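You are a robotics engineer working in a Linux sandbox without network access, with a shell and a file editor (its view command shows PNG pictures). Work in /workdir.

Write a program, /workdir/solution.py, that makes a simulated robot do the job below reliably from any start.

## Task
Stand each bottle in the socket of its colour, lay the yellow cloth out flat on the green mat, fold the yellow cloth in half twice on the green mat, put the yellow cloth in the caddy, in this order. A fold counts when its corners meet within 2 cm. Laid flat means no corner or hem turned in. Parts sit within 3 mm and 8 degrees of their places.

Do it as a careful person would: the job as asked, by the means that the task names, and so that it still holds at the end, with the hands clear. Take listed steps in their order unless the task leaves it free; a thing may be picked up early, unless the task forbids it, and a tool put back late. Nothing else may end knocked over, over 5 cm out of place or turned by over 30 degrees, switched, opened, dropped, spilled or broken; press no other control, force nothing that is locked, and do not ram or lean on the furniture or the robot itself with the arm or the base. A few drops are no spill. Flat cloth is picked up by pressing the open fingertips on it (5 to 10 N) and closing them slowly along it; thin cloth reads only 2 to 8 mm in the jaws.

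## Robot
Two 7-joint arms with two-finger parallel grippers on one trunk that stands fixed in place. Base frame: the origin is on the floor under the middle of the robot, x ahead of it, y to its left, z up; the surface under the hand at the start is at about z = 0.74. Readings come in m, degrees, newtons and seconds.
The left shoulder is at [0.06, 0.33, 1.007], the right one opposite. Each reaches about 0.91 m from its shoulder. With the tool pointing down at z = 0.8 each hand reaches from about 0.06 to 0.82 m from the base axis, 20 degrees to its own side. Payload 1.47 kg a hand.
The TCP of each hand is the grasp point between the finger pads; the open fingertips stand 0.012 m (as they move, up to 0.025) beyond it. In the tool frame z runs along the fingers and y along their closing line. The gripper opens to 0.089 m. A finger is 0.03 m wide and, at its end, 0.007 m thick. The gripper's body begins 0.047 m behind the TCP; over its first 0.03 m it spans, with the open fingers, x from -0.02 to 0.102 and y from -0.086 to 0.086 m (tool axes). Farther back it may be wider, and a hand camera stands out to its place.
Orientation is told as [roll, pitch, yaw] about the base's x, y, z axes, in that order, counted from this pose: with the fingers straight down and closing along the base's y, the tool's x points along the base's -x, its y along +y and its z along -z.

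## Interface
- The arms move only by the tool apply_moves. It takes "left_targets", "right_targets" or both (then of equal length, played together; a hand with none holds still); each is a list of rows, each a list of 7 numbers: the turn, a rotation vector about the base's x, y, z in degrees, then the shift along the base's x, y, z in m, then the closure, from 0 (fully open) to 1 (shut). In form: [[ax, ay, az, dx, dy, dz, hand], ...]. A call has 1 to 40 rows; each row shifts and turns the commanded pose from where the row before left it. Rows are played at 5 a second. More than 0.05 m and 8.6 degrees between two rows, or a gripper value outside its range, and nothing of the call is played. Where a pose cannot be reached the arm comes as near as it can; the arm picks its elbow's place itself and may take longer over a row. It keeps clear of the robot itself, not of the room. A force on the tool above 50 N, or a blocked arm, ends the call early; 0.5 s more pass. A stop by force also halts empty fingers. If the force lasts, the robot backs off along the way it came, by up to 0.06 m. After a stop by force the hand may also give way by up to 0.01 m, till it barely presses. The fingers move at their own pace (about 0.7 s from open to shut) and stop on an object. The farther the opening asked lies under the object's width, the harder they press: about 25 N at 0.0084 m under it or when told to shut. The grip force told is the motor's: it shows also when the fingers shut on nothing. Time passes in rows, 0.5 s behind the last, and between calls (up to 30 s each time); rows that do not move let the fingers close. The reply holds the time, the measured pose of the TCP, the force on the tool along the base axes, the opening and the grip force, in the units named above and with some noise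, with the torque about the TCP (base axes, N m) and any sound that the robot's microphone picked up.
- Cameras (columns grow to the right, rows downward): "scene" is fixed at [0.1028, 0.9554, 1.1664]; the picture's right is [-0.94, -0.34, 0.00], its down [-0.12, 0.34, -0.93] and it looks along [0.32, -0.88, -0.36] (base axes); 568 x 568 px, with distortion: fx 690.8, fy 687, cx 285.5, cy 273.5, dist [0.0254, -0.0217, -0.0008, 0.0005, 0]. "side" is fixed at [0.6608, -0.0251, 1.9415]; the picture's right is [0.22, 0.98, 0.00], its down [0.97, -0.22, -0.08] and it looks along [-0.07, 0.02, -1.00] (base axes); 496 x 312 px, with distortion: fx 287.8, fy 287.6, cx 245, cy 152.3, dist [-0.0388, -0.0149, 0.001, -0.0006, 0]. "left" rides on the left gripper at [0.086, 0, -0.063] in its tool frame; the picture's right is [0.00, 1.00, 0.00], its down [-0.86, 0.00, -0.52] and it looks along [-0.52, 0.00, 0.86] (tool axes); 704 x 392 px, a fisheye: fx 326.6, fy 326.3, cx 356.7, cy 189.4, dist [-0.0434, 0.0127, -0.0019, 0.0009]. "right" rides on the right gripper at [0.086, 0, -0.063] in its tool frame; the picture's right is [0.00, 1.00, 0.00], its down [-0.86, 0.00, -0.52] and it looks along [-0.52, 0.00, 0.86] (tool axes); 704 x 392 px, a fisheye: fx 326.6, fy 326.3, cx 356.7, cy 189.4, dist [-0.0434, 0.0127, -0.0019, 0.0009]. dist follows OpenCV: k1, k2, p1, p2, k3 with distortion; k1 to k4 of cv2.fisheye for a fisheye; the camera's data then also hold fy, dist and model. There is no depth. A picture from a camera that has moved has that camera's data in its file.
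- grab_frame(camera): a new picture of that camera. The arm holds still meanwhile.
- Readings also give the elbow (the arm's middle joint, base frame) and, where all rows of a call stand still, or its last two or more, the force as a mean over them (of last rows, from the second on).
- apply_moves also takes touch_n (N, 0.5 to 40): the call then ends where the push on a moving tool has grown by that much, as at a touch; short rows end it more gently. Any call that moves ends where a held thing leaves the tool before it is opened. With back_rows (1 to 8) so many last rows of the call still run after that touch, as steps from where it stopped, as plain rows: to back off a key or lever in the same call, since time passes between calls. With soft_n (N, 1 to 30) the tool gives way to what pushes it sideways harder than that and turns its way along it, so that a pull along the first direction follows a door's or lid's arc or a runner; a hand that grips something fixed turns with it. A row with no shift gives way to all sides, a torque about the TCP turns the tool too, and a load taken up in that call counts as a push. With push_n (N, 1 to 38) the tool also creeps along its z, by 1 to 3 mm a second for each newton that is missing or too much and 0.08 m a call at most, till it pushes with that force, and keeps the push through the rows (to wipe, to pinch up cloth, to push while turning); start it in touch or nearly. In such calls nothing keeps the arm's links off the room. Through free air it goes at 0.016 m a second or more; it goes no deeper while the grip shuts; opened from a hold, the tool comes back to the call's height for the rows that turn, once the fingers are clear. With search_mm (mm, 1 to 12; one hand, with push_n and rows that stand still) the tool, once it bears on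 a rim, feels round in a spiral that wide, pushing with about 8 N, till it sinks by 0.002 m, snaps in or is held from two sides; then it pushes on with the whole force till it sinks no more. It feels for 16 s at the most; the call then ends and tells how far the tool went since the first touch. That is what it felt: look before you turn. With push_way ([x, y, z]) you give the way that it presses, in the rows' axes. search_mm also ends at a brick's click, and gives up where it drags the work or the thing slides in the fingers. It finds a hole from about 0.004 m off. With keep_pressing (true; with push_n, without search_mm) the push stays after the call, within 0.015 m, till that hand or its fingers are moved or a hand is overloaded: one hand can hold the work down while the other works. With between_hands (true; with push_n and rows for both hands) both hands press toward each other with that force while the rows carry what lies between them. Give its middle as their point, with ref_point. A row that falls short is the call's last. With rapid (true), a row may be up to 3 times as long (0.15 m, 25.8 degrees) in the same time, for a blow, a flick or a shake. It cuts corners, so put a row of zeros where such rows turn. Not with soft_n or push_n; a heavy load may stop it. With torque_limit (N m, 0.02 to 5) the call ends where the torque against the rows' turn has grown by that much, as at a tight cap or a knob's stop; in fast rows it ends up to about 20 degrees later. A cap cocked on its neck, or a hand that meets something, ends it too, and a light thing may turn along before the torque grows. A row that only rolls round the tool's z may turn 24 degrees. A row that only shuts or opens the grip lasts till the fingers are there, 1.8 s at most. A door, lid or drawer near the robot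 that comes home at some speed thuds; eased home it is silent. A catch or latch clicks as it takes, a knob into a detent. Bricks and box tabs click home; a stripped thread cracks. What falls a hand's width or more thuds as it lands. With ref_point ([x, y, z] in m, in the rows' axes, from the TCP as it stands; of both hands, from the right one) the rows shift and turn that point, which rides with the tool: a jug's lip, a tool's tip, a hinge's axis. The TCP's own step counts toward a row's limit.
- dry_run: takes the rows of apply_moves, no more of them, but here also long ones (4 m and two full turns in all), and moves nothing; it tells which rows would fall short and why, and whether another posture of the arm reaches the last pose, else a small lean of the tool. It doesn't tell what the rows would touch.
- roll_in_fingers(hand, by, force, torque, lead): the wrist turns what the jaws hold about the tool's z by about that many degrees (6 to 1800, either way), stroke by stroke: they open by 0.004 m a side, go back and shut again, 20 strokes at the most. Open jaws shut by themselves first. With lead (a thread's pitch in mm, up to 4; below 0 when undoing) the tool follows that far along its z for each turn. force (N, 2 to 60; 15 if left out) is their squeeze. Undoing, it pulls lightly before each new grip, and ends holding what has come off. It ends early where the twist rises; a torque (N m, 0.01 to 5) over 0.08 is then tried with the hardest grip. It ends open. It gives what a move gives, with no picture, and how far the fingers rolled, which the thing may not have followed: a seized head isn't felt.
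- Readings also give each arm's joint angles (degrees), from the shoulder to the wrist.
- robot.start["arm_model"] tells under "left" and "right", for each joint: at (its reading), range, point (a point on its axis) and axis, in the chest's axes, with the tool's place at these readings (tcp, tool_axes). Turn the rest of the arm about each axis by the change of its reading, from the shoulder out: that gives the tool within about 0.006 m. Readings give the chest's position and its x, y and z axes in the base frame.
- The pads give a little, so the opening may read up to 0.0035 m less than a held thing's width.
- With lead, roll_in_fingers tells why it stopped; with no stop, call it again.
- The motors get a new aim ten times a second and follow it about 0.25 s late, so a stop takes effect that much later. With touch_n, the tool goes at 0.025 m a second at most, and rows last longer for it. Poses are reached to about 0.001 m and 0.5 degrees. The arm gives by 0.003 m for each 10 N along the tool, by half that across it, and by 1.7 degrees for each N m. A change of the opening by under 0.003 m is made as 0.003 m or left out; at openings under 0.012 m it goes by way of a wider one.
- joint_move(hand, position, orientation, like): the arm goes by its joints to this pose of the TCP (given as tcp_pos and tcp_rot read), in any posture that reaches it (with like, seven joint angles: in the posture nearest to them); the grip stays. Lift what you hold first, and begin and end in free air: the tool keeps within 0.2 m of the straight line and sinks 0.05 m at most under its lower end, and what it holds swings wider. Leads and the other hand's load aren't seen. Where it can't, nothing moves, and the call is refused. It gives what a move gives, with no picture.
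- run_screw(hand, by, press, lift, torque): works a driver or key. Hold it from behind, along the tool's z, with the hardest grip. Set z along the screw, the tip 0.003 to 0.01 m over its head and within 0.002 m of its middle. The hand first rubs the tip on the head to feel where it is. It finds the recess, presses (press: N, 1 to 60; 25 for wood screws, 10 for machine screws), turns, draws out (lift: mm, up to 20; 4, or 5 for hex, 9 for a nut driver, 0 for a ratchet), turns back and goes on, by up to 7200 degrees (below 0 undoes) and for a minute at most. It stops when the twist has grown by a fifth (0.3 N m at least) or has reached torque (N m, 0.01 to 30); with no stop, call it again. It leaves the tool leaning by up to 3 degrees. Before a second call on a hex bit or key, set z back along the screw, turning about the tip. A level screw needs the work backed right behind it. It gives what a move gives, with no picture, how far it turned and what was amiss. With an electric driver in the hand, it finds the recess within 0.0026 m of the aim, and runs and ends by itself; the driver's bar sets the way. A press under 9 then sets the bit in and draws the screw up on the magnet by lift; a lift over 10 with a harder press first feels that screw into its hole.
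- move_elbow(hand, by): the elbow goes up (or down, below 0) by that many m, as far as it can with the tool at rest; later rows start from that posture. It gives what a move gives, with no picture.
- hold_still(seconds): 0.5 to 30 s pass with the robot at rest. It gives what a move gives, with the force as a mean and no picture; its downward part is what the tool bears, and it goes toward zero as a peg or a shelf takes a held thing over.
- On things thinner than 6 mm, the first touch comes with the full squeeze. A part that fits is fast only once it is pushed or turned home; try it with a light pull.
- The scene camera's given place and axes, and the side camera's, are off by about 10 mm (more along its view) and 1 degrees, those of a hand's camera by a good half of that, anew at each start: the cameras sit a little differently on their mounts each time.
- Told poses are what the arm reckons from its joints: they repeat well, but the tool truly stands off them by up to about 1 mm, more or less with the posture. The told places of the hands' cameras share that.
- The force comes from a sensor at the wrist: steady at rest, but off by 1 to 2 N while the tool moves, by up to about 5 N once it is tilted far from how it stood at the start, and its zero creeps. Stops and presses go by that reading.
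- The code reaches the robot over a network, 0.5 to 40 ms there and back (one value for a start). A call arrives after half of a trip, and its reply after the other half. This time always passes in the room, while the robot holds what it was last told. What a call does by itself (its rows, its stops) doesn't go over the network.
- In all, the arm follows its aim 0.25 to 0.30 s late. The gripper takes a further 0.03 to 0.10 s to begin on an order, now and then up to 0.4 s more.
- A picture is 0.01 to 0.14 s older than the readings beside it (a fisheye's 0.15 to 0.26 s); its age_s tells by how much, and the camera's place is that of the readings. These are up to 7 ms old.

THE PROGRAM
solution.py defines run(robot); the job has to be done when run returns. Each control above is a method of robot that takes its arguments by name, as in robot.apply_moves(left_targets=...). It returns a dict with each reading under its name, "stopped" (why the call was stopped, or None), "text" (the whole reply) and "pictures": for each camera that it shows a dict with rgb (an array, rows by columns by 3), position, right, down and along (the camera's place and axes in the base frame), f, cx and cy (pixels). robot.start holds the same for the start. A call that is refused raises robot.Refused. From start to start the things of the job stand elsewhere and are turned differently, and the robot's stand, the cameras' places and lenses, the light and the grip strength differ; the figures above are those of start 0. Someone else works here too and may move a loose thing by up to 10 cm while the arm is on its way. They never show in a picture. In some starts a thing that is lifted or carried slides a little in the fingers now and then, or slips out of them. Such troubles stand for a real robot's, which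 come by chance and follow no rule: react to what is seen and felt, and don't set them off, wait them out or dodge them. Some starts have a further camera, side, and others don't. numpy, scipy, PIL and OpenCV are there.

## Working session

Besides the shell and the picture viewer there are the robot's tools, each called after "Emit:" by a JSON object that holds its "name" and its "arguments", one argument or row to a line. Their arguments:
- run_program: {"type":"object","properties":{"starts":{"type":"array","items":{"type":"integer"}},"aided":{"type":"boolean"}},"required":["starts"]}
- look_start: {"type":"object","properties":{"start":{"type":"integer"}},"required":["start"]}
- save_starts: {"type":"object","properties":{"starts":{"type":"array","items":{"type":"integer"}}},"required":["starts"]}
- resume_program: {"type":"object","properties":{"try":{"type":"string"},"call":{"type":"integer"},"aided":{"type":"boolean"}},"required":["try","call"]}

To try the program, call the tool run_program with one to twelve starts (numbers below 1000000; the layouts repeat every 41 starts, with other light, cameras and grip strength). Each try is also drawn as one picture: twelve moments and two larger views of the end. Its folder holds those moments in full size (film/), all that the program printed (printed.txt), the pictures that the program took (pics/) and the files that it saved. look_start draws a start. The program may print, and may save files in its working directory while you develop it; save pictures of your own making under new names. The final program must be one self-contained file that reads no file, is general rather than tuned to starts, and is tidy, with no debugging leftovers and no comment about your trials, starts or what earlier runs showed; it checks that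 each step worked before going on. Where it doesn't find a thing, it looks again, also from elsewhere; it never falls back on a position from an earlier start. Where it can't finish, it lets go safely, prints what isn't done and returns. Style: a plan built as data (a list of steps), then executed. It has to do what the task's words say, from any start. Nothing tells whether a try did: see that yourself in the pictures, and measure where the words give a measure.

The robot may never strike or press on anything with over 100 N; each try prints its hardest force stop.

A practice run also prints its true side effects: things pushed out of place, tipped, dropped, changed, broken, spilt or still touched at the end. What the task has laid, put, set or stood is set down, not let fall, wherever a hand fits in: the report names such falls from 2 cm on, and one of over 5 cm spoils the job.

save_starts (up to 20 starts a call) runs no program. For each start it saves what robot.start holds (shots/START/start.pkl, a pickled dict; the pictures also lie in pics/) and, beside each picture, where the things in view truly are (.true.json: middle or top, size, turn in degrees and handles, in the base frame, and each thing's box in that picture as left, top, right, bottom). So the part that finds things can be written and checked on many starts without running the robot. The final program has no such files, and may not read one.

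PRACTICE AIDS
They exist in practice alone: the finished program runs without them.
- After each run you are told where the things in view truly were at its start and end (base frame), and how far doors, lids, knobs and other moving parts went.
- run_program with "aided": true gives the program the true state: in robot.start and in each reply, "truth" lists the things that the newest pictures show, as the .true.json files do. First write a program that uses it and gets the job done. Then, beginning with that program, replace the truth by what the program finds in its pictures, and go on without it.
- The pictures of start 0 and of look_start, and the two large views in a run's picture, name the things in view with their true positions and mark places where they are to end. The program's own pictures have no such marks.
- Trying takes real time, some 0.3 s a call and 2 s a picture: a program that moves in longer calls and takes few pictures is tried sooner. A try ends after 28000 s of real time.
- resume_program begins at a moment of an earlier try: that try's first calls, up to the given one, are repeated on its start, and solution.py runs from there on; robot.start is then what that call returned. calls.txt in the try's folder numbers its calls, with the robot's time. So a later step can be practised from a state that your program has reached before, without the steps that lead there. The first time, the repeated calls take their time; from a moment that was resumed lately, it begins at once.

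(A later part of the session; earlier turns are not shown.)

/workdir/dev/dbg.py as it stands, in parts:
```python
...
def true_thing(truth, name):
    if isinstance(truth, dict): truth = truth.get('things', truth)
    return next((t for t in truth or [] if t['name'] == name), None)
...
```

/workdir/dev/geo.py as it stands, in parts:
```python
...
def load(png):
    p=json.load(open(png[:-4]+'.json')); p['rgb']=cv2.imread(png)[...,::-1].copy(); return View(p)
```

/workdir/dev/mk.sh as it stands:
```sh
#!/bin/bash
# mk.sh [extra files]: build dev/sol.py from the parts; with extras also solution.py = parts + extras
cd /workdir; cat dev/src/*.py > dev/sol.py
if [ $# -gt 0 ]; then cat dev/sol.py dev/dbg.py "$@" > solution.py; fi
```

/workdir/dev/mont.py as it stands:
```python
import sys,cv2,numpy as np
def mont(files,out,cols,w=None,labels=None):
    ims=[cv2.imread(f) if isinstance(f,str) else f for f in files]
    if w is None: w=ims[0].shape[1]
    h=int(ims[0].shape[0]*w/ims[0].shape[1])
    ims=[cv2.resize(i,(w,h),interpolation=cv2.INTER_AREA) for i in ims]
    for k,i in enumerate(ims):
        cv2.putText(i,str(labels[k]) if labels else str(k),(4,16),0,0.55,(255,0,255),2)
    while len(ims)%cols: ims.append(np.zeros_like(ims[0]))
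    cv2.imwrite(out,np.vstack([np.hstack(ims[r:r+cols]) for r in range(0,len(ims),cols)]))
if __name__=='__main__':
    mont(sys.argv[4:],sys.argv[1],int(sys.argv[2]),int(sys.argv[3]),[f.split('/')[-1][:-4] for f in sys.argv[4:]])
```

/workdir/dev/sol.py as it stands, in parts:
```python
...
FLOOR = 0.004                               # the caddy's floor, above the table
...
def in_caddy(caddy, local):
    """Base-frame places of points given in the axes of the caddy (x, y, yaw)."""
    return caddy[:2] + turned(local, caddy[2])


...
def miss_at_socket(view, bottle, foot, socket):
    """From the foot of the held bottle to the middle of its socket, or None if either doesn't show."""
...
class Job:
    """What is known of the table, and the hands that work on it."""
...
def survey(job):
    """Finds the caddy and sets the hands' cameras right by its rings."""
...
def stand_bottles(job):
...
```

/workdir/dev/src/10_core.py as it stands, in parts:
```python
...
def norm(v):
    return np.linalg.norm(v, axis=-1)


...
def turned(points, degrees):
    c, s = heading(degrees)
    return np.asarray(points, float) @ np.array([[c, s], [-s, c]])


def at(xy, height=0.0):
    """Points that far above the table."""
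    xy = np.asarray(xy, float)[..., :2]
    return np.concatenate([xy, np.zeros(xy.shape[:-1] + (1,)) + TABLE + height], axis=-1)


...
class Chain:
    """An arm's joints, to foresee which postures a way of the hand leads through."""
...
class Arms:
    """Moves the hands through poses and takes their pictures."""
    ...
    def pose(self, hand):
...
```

View /workdir/dev/m1.png

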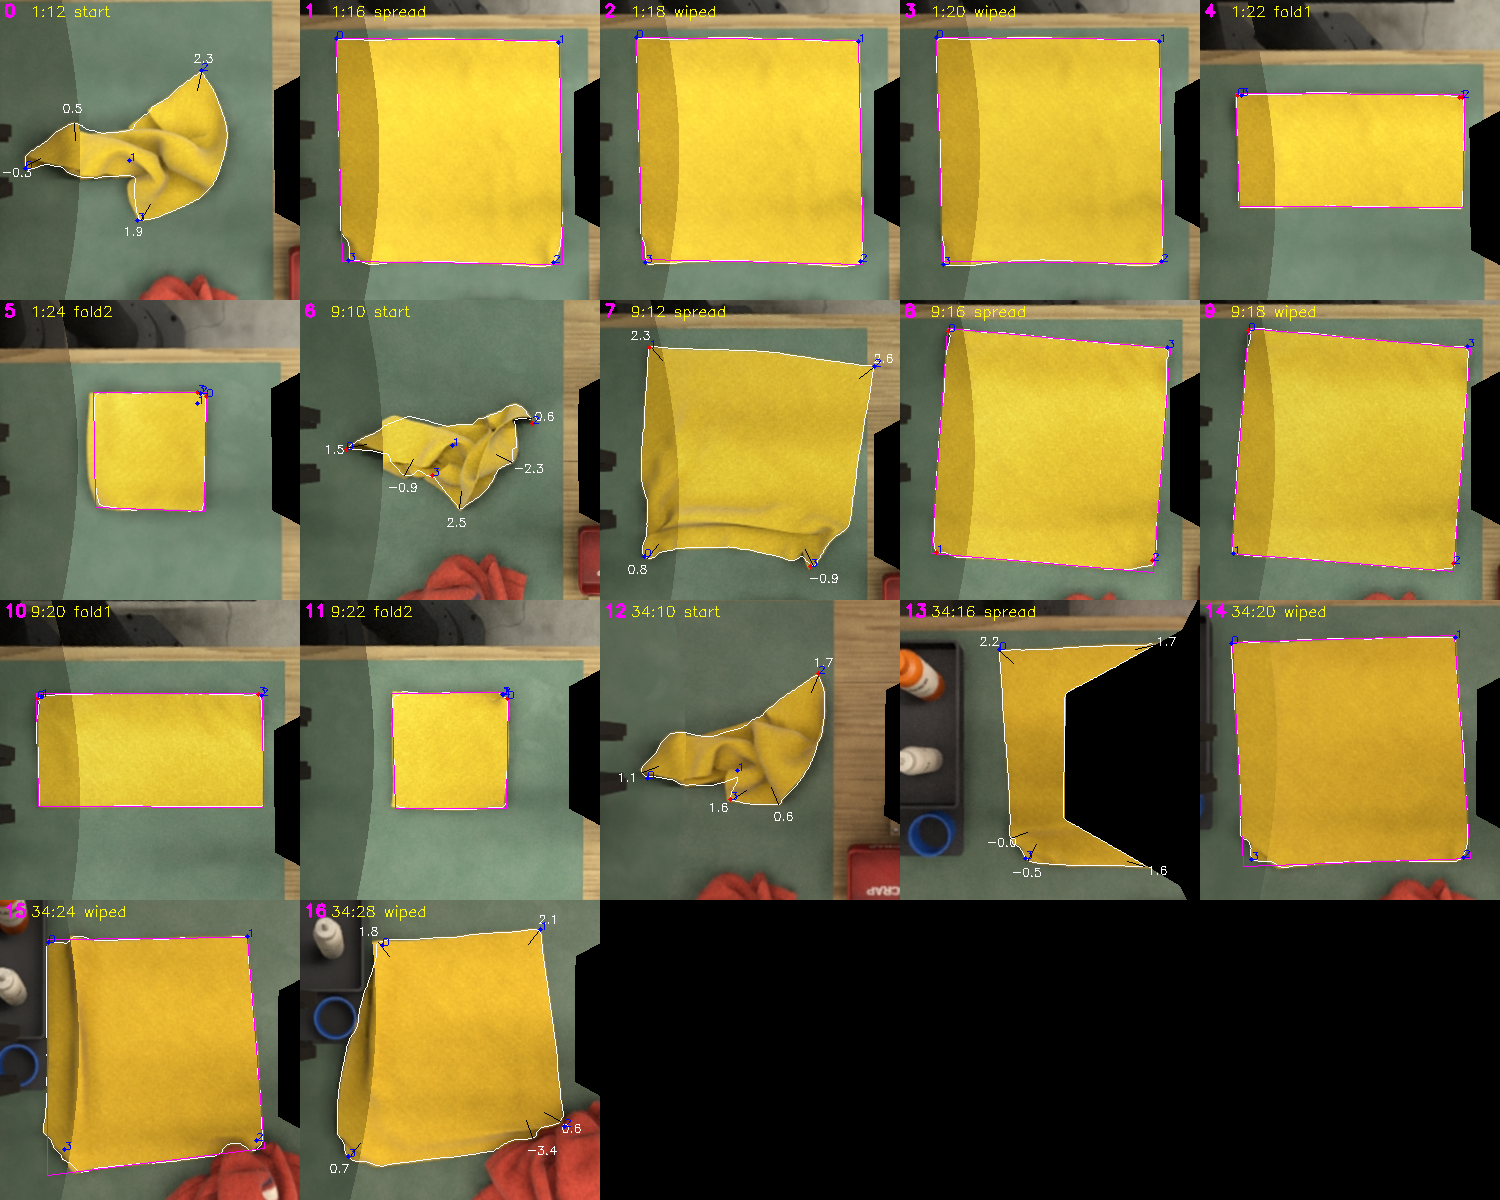

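```bash
cd /workdir/dev; cat > c2.py <<'E'
from off import *
s=pickle.load(open('/workdir/shots/0/start.pkl','rb'))
m=s['arm_model']['right']
for k in range(7): print(k,m['at'][k],m['range'][k],m['point'][k],m['axis'][k])
print(m['tcp'])
def joints(ch,angles):
    turn, shift, points, lines = np.eye(3), np.zeros(3), [], []
    for point, line, angle in zip(ch.points, ch.lines, np.radians(angles - ch.zero)):
        points.append(turn @ point + shift); lines.append(turn @ line)
        turn = turn @ cv2.Rodrigues(line * angle)[0]; shift = points[-1] - turn @ point
    return np.array(points),np.array(lines),turn @ ch.tcp + shift
ch=Chain('right',m,s['chest position'])
p,l,t=joints(ch,np.array([21,59,97,68,-86,107,89.])); print(p,l,t)
for q4 in (m['range'][3][0],m['range'][3][1]):
    a=np.array(m['at'],float); a[3]=q4; p,l,t=joints(ch,a); print(q4,norm(p[5]-p[1]))
E
python3 c2.py; grep -n -B6 -A3 "leant" ../runs/036_start3/log.txt | cut -c1-330; grep -n -B2 -A2 "out of reach" ../runs/037_start19/log.txt | cut -c1-400;  grep -h "out of reach" ../runs/037_start19/calls.txt | cut -c1-500
```

```text
0 51.28 [-175.0, 175.0] [0.06, -0.33, 0.0] [0.0, 0.0, 1.0]
1 -8.98 [-116.0, 118.0] [0.06, -0.33, 0.0] [-0.7802, 0.6255, 0.0]
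2 -35.26 [-175.0, 175.0] [0.0314, -0.3657, 0.2894] [-0.0976, -0.1218, 0.9877]
3 119.61 [-3.0, 181.0] [0.0815, -0.3516, 0.2961] [-0.2805, 0.9556, 0.0901]
4 -5.58 [-175.0, 175.0] [0.4124, -0.249, 0.2383] [0.8784, 0.2934, -0.3772]
5 67.85 [-95.0, 178.0] [0.4124, -0.249, 0.2383] [-0.3168, 0.9485, 0.0]
6 -161.53 [-175.0, 175.0] [0.4844, -0.225, 0.1413] [-0.0003, -0.0001, -1.0]
[0.4844, -0.225, -0.0085]
[[ 0.0599 -0.33    1.007 ]
 [ 0.0599 -0.33    1.007 ]
 [ 0.2944 -0.24    1.1579]
 [ 0.2726 -0.1926  1.1634]
 [ 0.3132  0.1298  1.2967]
 [ 0.3132  0.1298  1.2967]
 [ 0.3521  0.2065  1.2085]] [[ 0.      0.      1.    ]
 [-0.3584  0.9336  0.    ]
 [ 0.8002  0.3071  0.515 ]
 [-0.4335 -0.2971  0.8508]
 [-0.0843  0.9533  0.2899]
 [-0.9252  0.0331 -0.378 ]
 [ 0.3784  0.0081 -0.9256]] [0.4087 0.2077 1.0698]
-3.0 0.6325044287691961
181.0 0.13400792755462296
14-{'red': array([ 0.4236, -0.1153]), 'purple': array([ 0.4144, -0.0353]), 'white': array([0.4215, 0.0361]), 'blue': array([ 0.3174, -0.1174]), 'orange': array([0.3198, 0.0342]), 'green': array([ 0.3095, -0.0395])}
15-   . n18 t40.7 r6 l[0.4162, 0.508, 1.0398] y180 l[22.0, -0.0] F[-0.4, -0.2, -0.1] g13.6 b0.20 r[0.4155, 0.2085, 1.0401] y-180 l[22.0, -0.0] F[-0.2, 0.2, 0.0] g14.4 b-0.22 
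16-# look 10 area 0.30 0.3
17-# grasp [(2, 0.005), (3, 0.001)] [(259, 0), (-134, 28)] {'left': 90.0, 'right': -90.0} 5.2 cpu 0.0
18-   . tuck right [42.0, 28.0, 32.0, 72.0, -36.0, 78.0, 76.0] [21.0, 59.0, 97.0, 68.0, -86.0, 107.0, 89.0] bulge -0.164 t43.0 r2 
19-   . n15 t46.8 r4 l[0.3655, 0.4221, 0.7541] y259 l[0.0, 0.0] F[0.0, 0.2, 0.1] g45.2 b0.23 r[0.5449, 0.3323, 0.7607] y-134 l[20.0, 20.0] F[0.0, 0.2, -1.0] g45.2 b-0.15 
20:   . n3 t47.9 r4 l[0.3661, 0.4222, 0.7433] y259 l[0.0, 0.0] F[-0.4, 0.6, 0.3] g45.2 b0.24 r[0.5437, 0.3324, 0.7508] y-134 l[20.0, 20.0] F[0.1, 0.1, -0.6] g45.2 b-0.15  the right forearm leant on something, up to 5 N
21:   . n3 t49.8 r5 l[0.3691, 0.4234, 0.7387] y259 l[0.0, -0.0] F[-1.2, 0.7, 8.1] g46.8 b0.25 r[0.5484, 0.333, 0.7505] y-134 l[20.0, 21.0] F[0.3, 0.5, -0.7] g45.2 b-0.15  the right forearm leant on something, up to 49 N
22:   . n9 t50.8 r3 l[0.3707, 0.4233, 0.7401] y259 l[1.0, -0.0] F[-0.5, -0.2, 3.2] g36.4 b0.25 r[0.5496, 0.3332, 0.7519] y-134 l[20.0, 21.0] F[0.3, 0.2, -0.4] g37.2 b-0.15  the right forearm leant on something, up to 58 N stopped in row 2 (right hand): the arm was blocked (forearm on something outside); the commanded pos
23-# trouble stopped in row 2 (right hand): the arm was blocked (forearm on something outside); the commanded pose is now the measured one
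24:   . n1 t52.0 r3 l[0.3718, 0.4238, 0.7408] y259 l[1.0, -0.0] F[-0.4, -0.6, 5.0] g29.6 b0.25 r[0.5497, 0.3334, 0.752] y-134 l[20.0, 21.0] F[0.4, 0.2, -0.1] g30.4 b-0.15  the right forearm leant on something, up to 8 N
25:   . n5 t53.6 r5 l[0.3701, 0.4234, 0.9387] y259 l[1.0, -0.0] F[-0.6, 0.2, 0.0] g29.6 b0.15  the right forearm leant on something, up to 10 N
26:   . n5 t55.4 r3 r[0.5493, 0.3329, 0.9392] y-134 l[22.0, 23.0] F[0.1, 0.4, -0.8] g30.4 b-0.14  the right forearm leant on something, up to 9 N
27-   . n13 t58.6 r5 l[0.4193, 0.5019, 1.0397] y180 l[22.0, -0.0] F[0.0, 0.0, 0.1] g15.2 b0.20 r[0.4195, 0.2007, 1.0395] y-180 l[22.0, 0.0] F[-0.2, 0.6, 0.0] g13.6 b-0.18 
28-# look 12 area 0.31 0.31
29-# grasp [(2, 0.002), (3, 0.003)] [(256, 0), (-131, 32)] {'left': 90.0, 'right': -90.0} 4.0 cpu 0.0
53-# fold1 gaps 0.0032 0.004
54-   . n7 t132.7 r7 l[0.411, 0.3284, 0.8969] y90 l[-0.0, 0.0] F[0.0, -0.3, -0.6] g2.3 b[0.22 1.3 ] r[0.4112, 0.0694, 0.8955] y-90 l[-0.0, -0.0] F[0.7, -0.3, 0.0] g2.3 b[-0.32  1.26] 
55:   . n24 t136.5 r13 l[0.1969, 0.3402, 0.8171] y90 l[0.0, 0.0] F[0.0, 0.1, -0.2] g2.3 b[0.54 0.98] r[0.195, 0.0814, 0.7996] y-90 l[-0.0, 0.0] F[0.2, -0.6, -0.3] g2.3 b[-0.29  1.28]  left hand out of reach, approached as far as the arm can: row 13 (row 13: joint 2, 4 at its end (1 i
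56-   . n2 t138.0 r6 l[0.1968, 0.3403, 0.8171] y90 l[-0.0, 0.0] F[-0.2, 0.1, -0.1] g24.4 b[0.54 0.98] r[0.1836, 0.0816, 0.7993] y-90 l[-0.0, 0.0] F[0.0, -0.7, 0.1] g24.4 b[-0.29  1.28] 
57-   . n5 t139.6 r7 l[0.232, 0.3394, 0.8979] y90 l[-0.0, -0.0] F[-0.2, 0.1, 0.1] g24.4 b[0.57 1.08] r[0.2179, 0.0819, 0.8806] y-90 l[-0.0, 0.0] F[0.7, -0.5, 0.0] g24.4 b[-0.32  1.3 ] 
```

```bash
cd /workdir/dev; cat > c3.py <<'E'
from off import *
import os
for n in range(41):
    T={}
    for f in glob.glob('/workdir/shots/%d/pics/*.true.json'%n):
        d=json.load(open(f)); d=d['things'] if isinstance(d,dict) else d
        for t in d: T.setdefault(t['name'],[]).append(t)
    if n==0:
        print(list(T)); print(T['care caddy'][0]); print(T['folded red jersey'][0]); print(T['yellow cloth'][0])
        break
E
python3 c3.py | cut -c1-900; cat b9.py | head -30
```

```text
['bike wash bottle', 'wet lube bottle', 'chain cleaner bottle', 'dry lube bottle', 'frame polish bottle', 'tyre sealant bottle', 'yellow cloth', 'green mat', 'caddy', 'folded red jersey', 'care caddy', 'red junior jersey']
{'name': 'care caddy', 'centre': [0.489, 0.027, 0.755], 'size': [0.312, 0.292, 0.03], 'yaw': -85.0, 'tilt': 0, 'foot_top_z': [0.74, 0.77], 'box': [203, 89, 294, 177]}
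{'name': 'folded red jersey', 'centre': [0.505, -0.374, 0.771], 'size': [0.189, 0.229, 0.021], 'yaw': -89.0, 'tilt': 0, 'foot_top_z': [0.761, 0.782], 'box': [128, 134, 179, 186]}
{'name': 'yellow cloth', 'centre': [0.545, 0.326, 0.759], 'corners': [[0.428, 0.415, 0.753], [0.556, 0.187, 0.75], [0.656, 0.359, 0.741], [0.57, 0.461, 0.758]], 'top_z': 0.799, 'own_corners': [[0.568, 0.193, 0.742], [0.572, 0.33, 0.741], [0.435, 0.42, 0.741], [0.656, 0.359, 0.741]], 'lies_open': 0.32, 'box': [289, 98, 354, 154]}
from off import *
def edge(v,p,d):
    s=np.arange(-0.012,0.0121,0.0005); px=v.project(at(p+s[:,None]*d))
    if not v.clear(px).all(): return np.nan
    red,ye=v.tn; r=sample(red,px[None])[0]; y=sample(ye,px[None])[0]
    if abs(r[:6]).max()>0.08 or r[-6:].min()<0.25 or y.max()>0.3: return np.nan
    g=sample(v.rgb[...,0],px[None])[0]; g=(g-g[:8].mean())/(g[-8:].mean()-g[:8].mean())
    return 1000*s[np.argmax(g>0.5)]
for r in sorted(glob.glob('/workdir/runs/%s_*'%sys.argv[1])):
    vs,M=loadrun(r.split('/')[-1]); m=mat_of(vs); n,l=m[0][0]-0.003,m[1][1]+0.002
    print(r[-9:])
    for v in vs[:2]+vs[8:10]+vs[-2:]:
        v.mount=[u for u in vs[8:] if u.hand==v.hand][0].mount
        v.tn=v.tones()
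        print('   ',v.name,v.hand[0],'left',np.round([edge(v,vec(n+x,l),vec(0,1)) for x in (0.03,0.1,0.2,0.3)],1),'near',np.round([edge(v,vec(n,l-y),vec(-1,0)) for y in (0.03,0.15,0.3,0.4)],1))
```

```bash
cd /workdir/dev; cat > c3.py <<'E'
from off import *
import os
def things(n):
    T={}
    for f in glob.glob('/workdir/shots/%d/pics/*.true.json'%n):
        d=json.load(open(f)); d=d['things'] if isinstance(d,dict) else d
        for t in d: T.setdefault(t['name'],t)
    return T
if __name__=='__main__':
  for n in range(41):
    T=things(n)
    if n==0: print(T['caddy'],T['green mat'])
    m=np.array(T['green mat']['top'][:2]); lo,hi=m-(0.27,0.375),m+(0.27,0.375)
    s=pickle.load(open('/workdir/shots/%d/start.pkl'%n,'rb'))
    c=T['care caddy']; ctr=np.array(c['centre'][:2]); cs=ctr+turned(np.array([(1,1),(1,-1),(-1,1),(-1,-1)])*np.array(c['size'][:2])/2,c['yaw'])
    j=T.get('folded red jersey'); jl=(np.array(j['centre'][:2])+turned(np.array([(1,1),(1,-1),(-1,1),(-1,-1)])*np.array(j['size'][:2])/2,j['yaw']))[:,1].max() if j else np.nan
    k=np.array(T['yellow cloth']['own_corners'])
    print(n,'n %.3f left %.3f'%(lo[0],hi[1]),'free %.3f right %.3f jersey %.3f'%(hi[1]-cs[:,1].max(),cs[:,1].min()-lo[1],cs[:,1].min()-jl),'cx %.3f..%.3f'%(cs[:,0].min()-lo[0],cs[:,0].max()-lo[0]),'yaw',c['yaw'],'cloth y %.3f..%.3f x %.3f..%.3f'%(k[:,1].min()-cs[:,1].max(),k[:,1].max()-hi[1],k[:,0].min()-lo[0],k[:,0].max()-lo[0]))
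E
python3 c3.py | cut -c1-600
```

```text
{'name': 'caddy', 'top': [0.451, 0.058, 0.744], 'size': [0.232, 0.21], 'yaw': -85.0} {'name': 'green mat', 'top': [0.61, 0.125, 0.74], 'size': [0.75, 0.54], 'yaw': -90.0}
0 n 0.340 left 0.500 free 0.305 right 0.109 jersey 0.136 cx -0.010..0.308 yaw -85.0 cloth y -0.002..-0.080 x 0.095..0.316
1 n 0.290 left 0.500 free 0.419 right 0.019 jersey 0.048 cx 0.024..0.316 yaw -90.0 cloth y 0.073..-0.099 x 0.098..0.308
2 n 0.290 left 0.500 free 0.419 right 0.019 jersey 0.048 cx 0.024..0.316 yaw -90.0 cloth y 0.174..-0.032 x 0.103..0.290
3 n 0.240 left 0.500 free 0.419 right 0.019 jersey 0.048 cx 0.024..0.316 yaw -90.0 cloth y 0.116..-0.071 x 0.108..0.311
4 n 0.290 left 0.500 free 0.419 right 0.019 jersey 0.048 cx 0.024..0.316 yaw -90.0 cloth y 0.078..-0.151 x 0.077..0.312
5 n 0.290 left 0.500 free 0.321 right 0.103 jersey 0.131 cx -0.008..0.300 yaw -87.0 cloth y 0.002..-0.080 x 0.095..0.316
6 n 0.290 left 0.500 free 0.419 right 0.019 jersey 0.048 cx 0.024..0.316 yaw -90.0 cloth y 0.101..-0.053 x 0.140..0.331
7 n 0.290 left 0.500 free 0.419 right 0.019 jersey 0.048 cx 0.024..0.316 yaw -90.0 cloth y 0.165..-0.007 x 0.100..0.295
8 n 0.340 left 0.500 free 0.297 right 0.135 jersey 0.163 cx 0.114..0.412 yaw 89.0 cloth y 0.001..-0.080 x 0.097..0.310
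9 n 0.290 left 0.500 free 0.419 right 0.019 jersey 0.048 cx 0.024..0.316 yaw -90.0 cloth y 0.115..-0.043 x 0.201..0.275
10 n 0.290 left 0.500 free 0.306 right 0.118 jersey 0.146 cx 0.049..0.357 yaw -93.0 cloth y -0.001..-0.080 x 0.095..0.316
11 n 0.290 left 0.400 free 0.276 right 0.120 jersey 0.149 cx -0.017..0.321 yaw -99.0 cloth y -0.014..-0.085 x 0.082..0.307
12 n 0.290 left 0.500 free 0.343 right 0.099 jersey 0.128 cx -0.013..0.313 yaw 3.0 cloth y 0.024..-0.080 x 0.095..0.316
13 n 0.290 left 0.500 free 0.419 right 0.019 jersey 0.048 cx 0.024..0.316 yaw -90.0 cloth y 0.120..-0.058 x 0.118..0.304
14 n 0.290 left 0.500 free 0.419 right 0.019 jersey 0.048 cx 0.024..0.316 yaw -90.0 cloth y 0.087..-0.089 x 0.129..0.328
15 n 0.290 left 0.500 free 0.419 right 0.019 jersey 0.048 cx 0.024..0.316 yaw -90.0 cloth y 0.125..-0.039 x 0.079..0.291
16 n 0.290 left 0.500 free 0.419 right 0.019 jersey 0.048 cx 0.024..0.316 yaw -90.0 cloth y 0.097..-0.064 x 0.075..0.296
17 n 0.290 left 0.500 free 0.426 right 0.006 jersey 0.035 cx -0.011..0.287 yaw 91.0 cloth y 0.107..-0.080 x 0.095..0.316
18 n 0.290 left 0.500 free 0.269 right 0.127 jersey 0.156 cx -0.020..0.318 yaw -81.0 cloth y 0.010..-0.150 x 0.145..0.266
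19 n 0.240 left 0.400 free 0.419 right 0.019 jersey 0.048 cx 0.024..0.316 yaw -90.0 cloth y 0.112..-0.050 x 0.114..0.311
20 n 0.340 left 0.500 free 0.280 right 0.156 jersey 0.184 cx 0.080..0.412 yaw -176.0 cloth y -0.002..-0.083 x 0.082..0.308
21 n 0.290 left 0.500 free 0.419 right 0.019 jersey 0.048 cx 0.024..0.316 yaw -90.0 cloth y 0.107..-0.123 x 0.061..0.258
22 n 0.240 left 0.500 free 0.306 right 0.142 jersey 0.170 cx 0.054..0.376 yaw -178.0 cloth y 0.003..-0.080 x 0.095..0.316
23 n 0.290 left 0.500 free 0.302 right 0.112 jersey 0.140 cx -0.000..0.318 yaw 85.0 cloth y -0.015..-0.080 x 0.095..0.316
24 n 0.340 left 0.500 free 0.419 right 0.019 jersey 0.048 cx 0.024..0.316 yaw -90.0 cloth y 0.059..-0.116 x 0.036..0.224
25 n 0.290 left 0.500 free 0.419 right 0.019 jersey 0.048 cx 0.024..0.316 yaw -90.0 cloth y 0.097..-0.071 x 0.143..0.311
26 n 0.340 left 0.500 free 0.419 right 0.019 jersey 0.048 cx 0.024..0.316 yaw -90.0 cloth y 0.113..-0.151 x 0.132..0.249
27 n 0.290 left 0.500 free 0.309 right 0.119 jersey 0.148 cx -0.017..0.285 yaw 92.0 cloth y -0.000..-0.080 x 0.095..0.316
28 n 0.340 left 0.500 free 0.419 right 0.019 jersey 0.047 cx 0.024..0.316 yaw -90.0 cloth y 0.038..-0.118 x 0.088..0.291
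29 n 0.290 left 0.500 free 0.419 right 0.019 jersey 0.048 cx 0.024..0.316 yaw -90.0 cloth y 0.083..-0.100 x 0.119..0.249
30 n 0.240 left 0.500 free 0.419 right 0.019 jersey 0.048 cx 0.024..0.316 yaw -90.0 cloth y 0.090..-0.096 x 0.098..0.285
31 n 0.290 left 0.450 free 0.419 right 0.019 jersey 0.048 cx 0.024..0.316 yaw -90.0 cloth y 0.096..-0.148 x 0.044..0.275
32 n 0.240 left 0.450 free 0.291 right 0.127 jersey 0.156 cx 0.027..0.341 yaw -86.0 cloth y 0.000..-0.082 x 0.089..0.308
33 n 0.290 left 0.500 free 0.280 right 0.152 jersey 0.180 cx 0.027..0.363 yaw -175.0 cloth y 0.003..-0.084 x 0.089..0.307
34 n 0.340 left 0.400 free 0.419 right 0.019 jersey 0.047 cx 0.024..0.316 yaw -90.0 cloth y 0.157..-0.022 x 0.105..0.282
35 n 0.290 left 0.500 free 0.419 right 0.019 jersey 0.048 cx 0.024..0.316 yaw -90.0 cloth y 0.155..-0.047 x 0.105..0.334
36 n 0.290 left 0.500 free 0.374 right 0.054 jersey 0.083 cx -0.019..0.283 yaw 88.0 cloth y 0.055..-0.080 x 0.095..0.316
37 n 0.290 left 0.500 free 0.419 right 0.019 jersey 0.048 cx 0.024..0.316 yaw -90.0 cloth y 0.099..-0.163 x 0.137..0.280
38 n 0.340 left 0.500 free 0.419 right 0.019 jersey 0.048 cx 0.024..0.316 yaw -90.0 cloth y 0.108..-0.099 x 0.031..0.262
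39 n 0.340 left 0.500 free 0.293 right 0.119 jersey 0.148 cx 0.080..0.434 yaw 171.0 cloth y -0.005..-0.080 x 0.095..0.320
40 n 0.290 left 0.500 free 0.419 right 0.019 jersey 0.048 cx 0.024..0.316 yaw -90.0 cloth y 0.097..-0.059 x 0.162..0.338
```

```bash
cd /workdir/dev; cat > u2.py <<'E'
NAMES={'blue':'bike wash bottle','green':'wet lube bottle','orange':'chain cleaner bottle','white':'dry lube bottle','purple':'frame polish bottle','red':'tyre sealant bottle'}
_sb=stand_bottle
def stand_bottle(job,bottle,hand,grasp,seat,lift):
    arms=job.arms; L=[]; lk=Arms.look
    def look(self,h):
        v=lk(self,h); t=true_thing(v.truth,NAMES[bottle.name]); p=self.pose(h)
        L.append((t,p,v)); return v
    Arms.look=look
    try: _sb(job,bottle,hand,grasp,seat,lift)
    finally:
        Arms.look=lk
        o='# %s %s'%(bottle.name[:3],hand[0])
        if len(L)>2 and L[1][0] and L[2][0]:
            r=[(np.array(t['centre'])-p.tcp)@p.axes for t,p,v in L[1:3]]
            o+=' slid %s tilt %s'%(((r[1]-r[0])*1000).round().astype(int).tolist(),L[2][0]['tilt'])
            t,p,v=L[2]; s=in_caddy(job.caddy,bottle.socket)
            m=miss_at_socket(v,bottle,at(s,FLOOR+lift),s)
            o+=' miss %s'%(None if m is None else (m*1000).round(1).tolist())
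        if len(L)>3 and L[3][0]: o+=' end %d'%round(1000*norm(np.array(L[3][0]['centre'][:2])-in_caddy(job.caddy,bottle.socket)))
        print(o)
def run(robot):
    job=Job(robot); survey(job)
    try: stand_bottles(job)
    except Trouble as e: print('# TROUBLE',e)
    print('# t %.0f real %.0f'%(job.arms.reply['time_s'],_time.time()-_T0))
E
./mk.sh dev/u2.py
```

```text
(no output)
```

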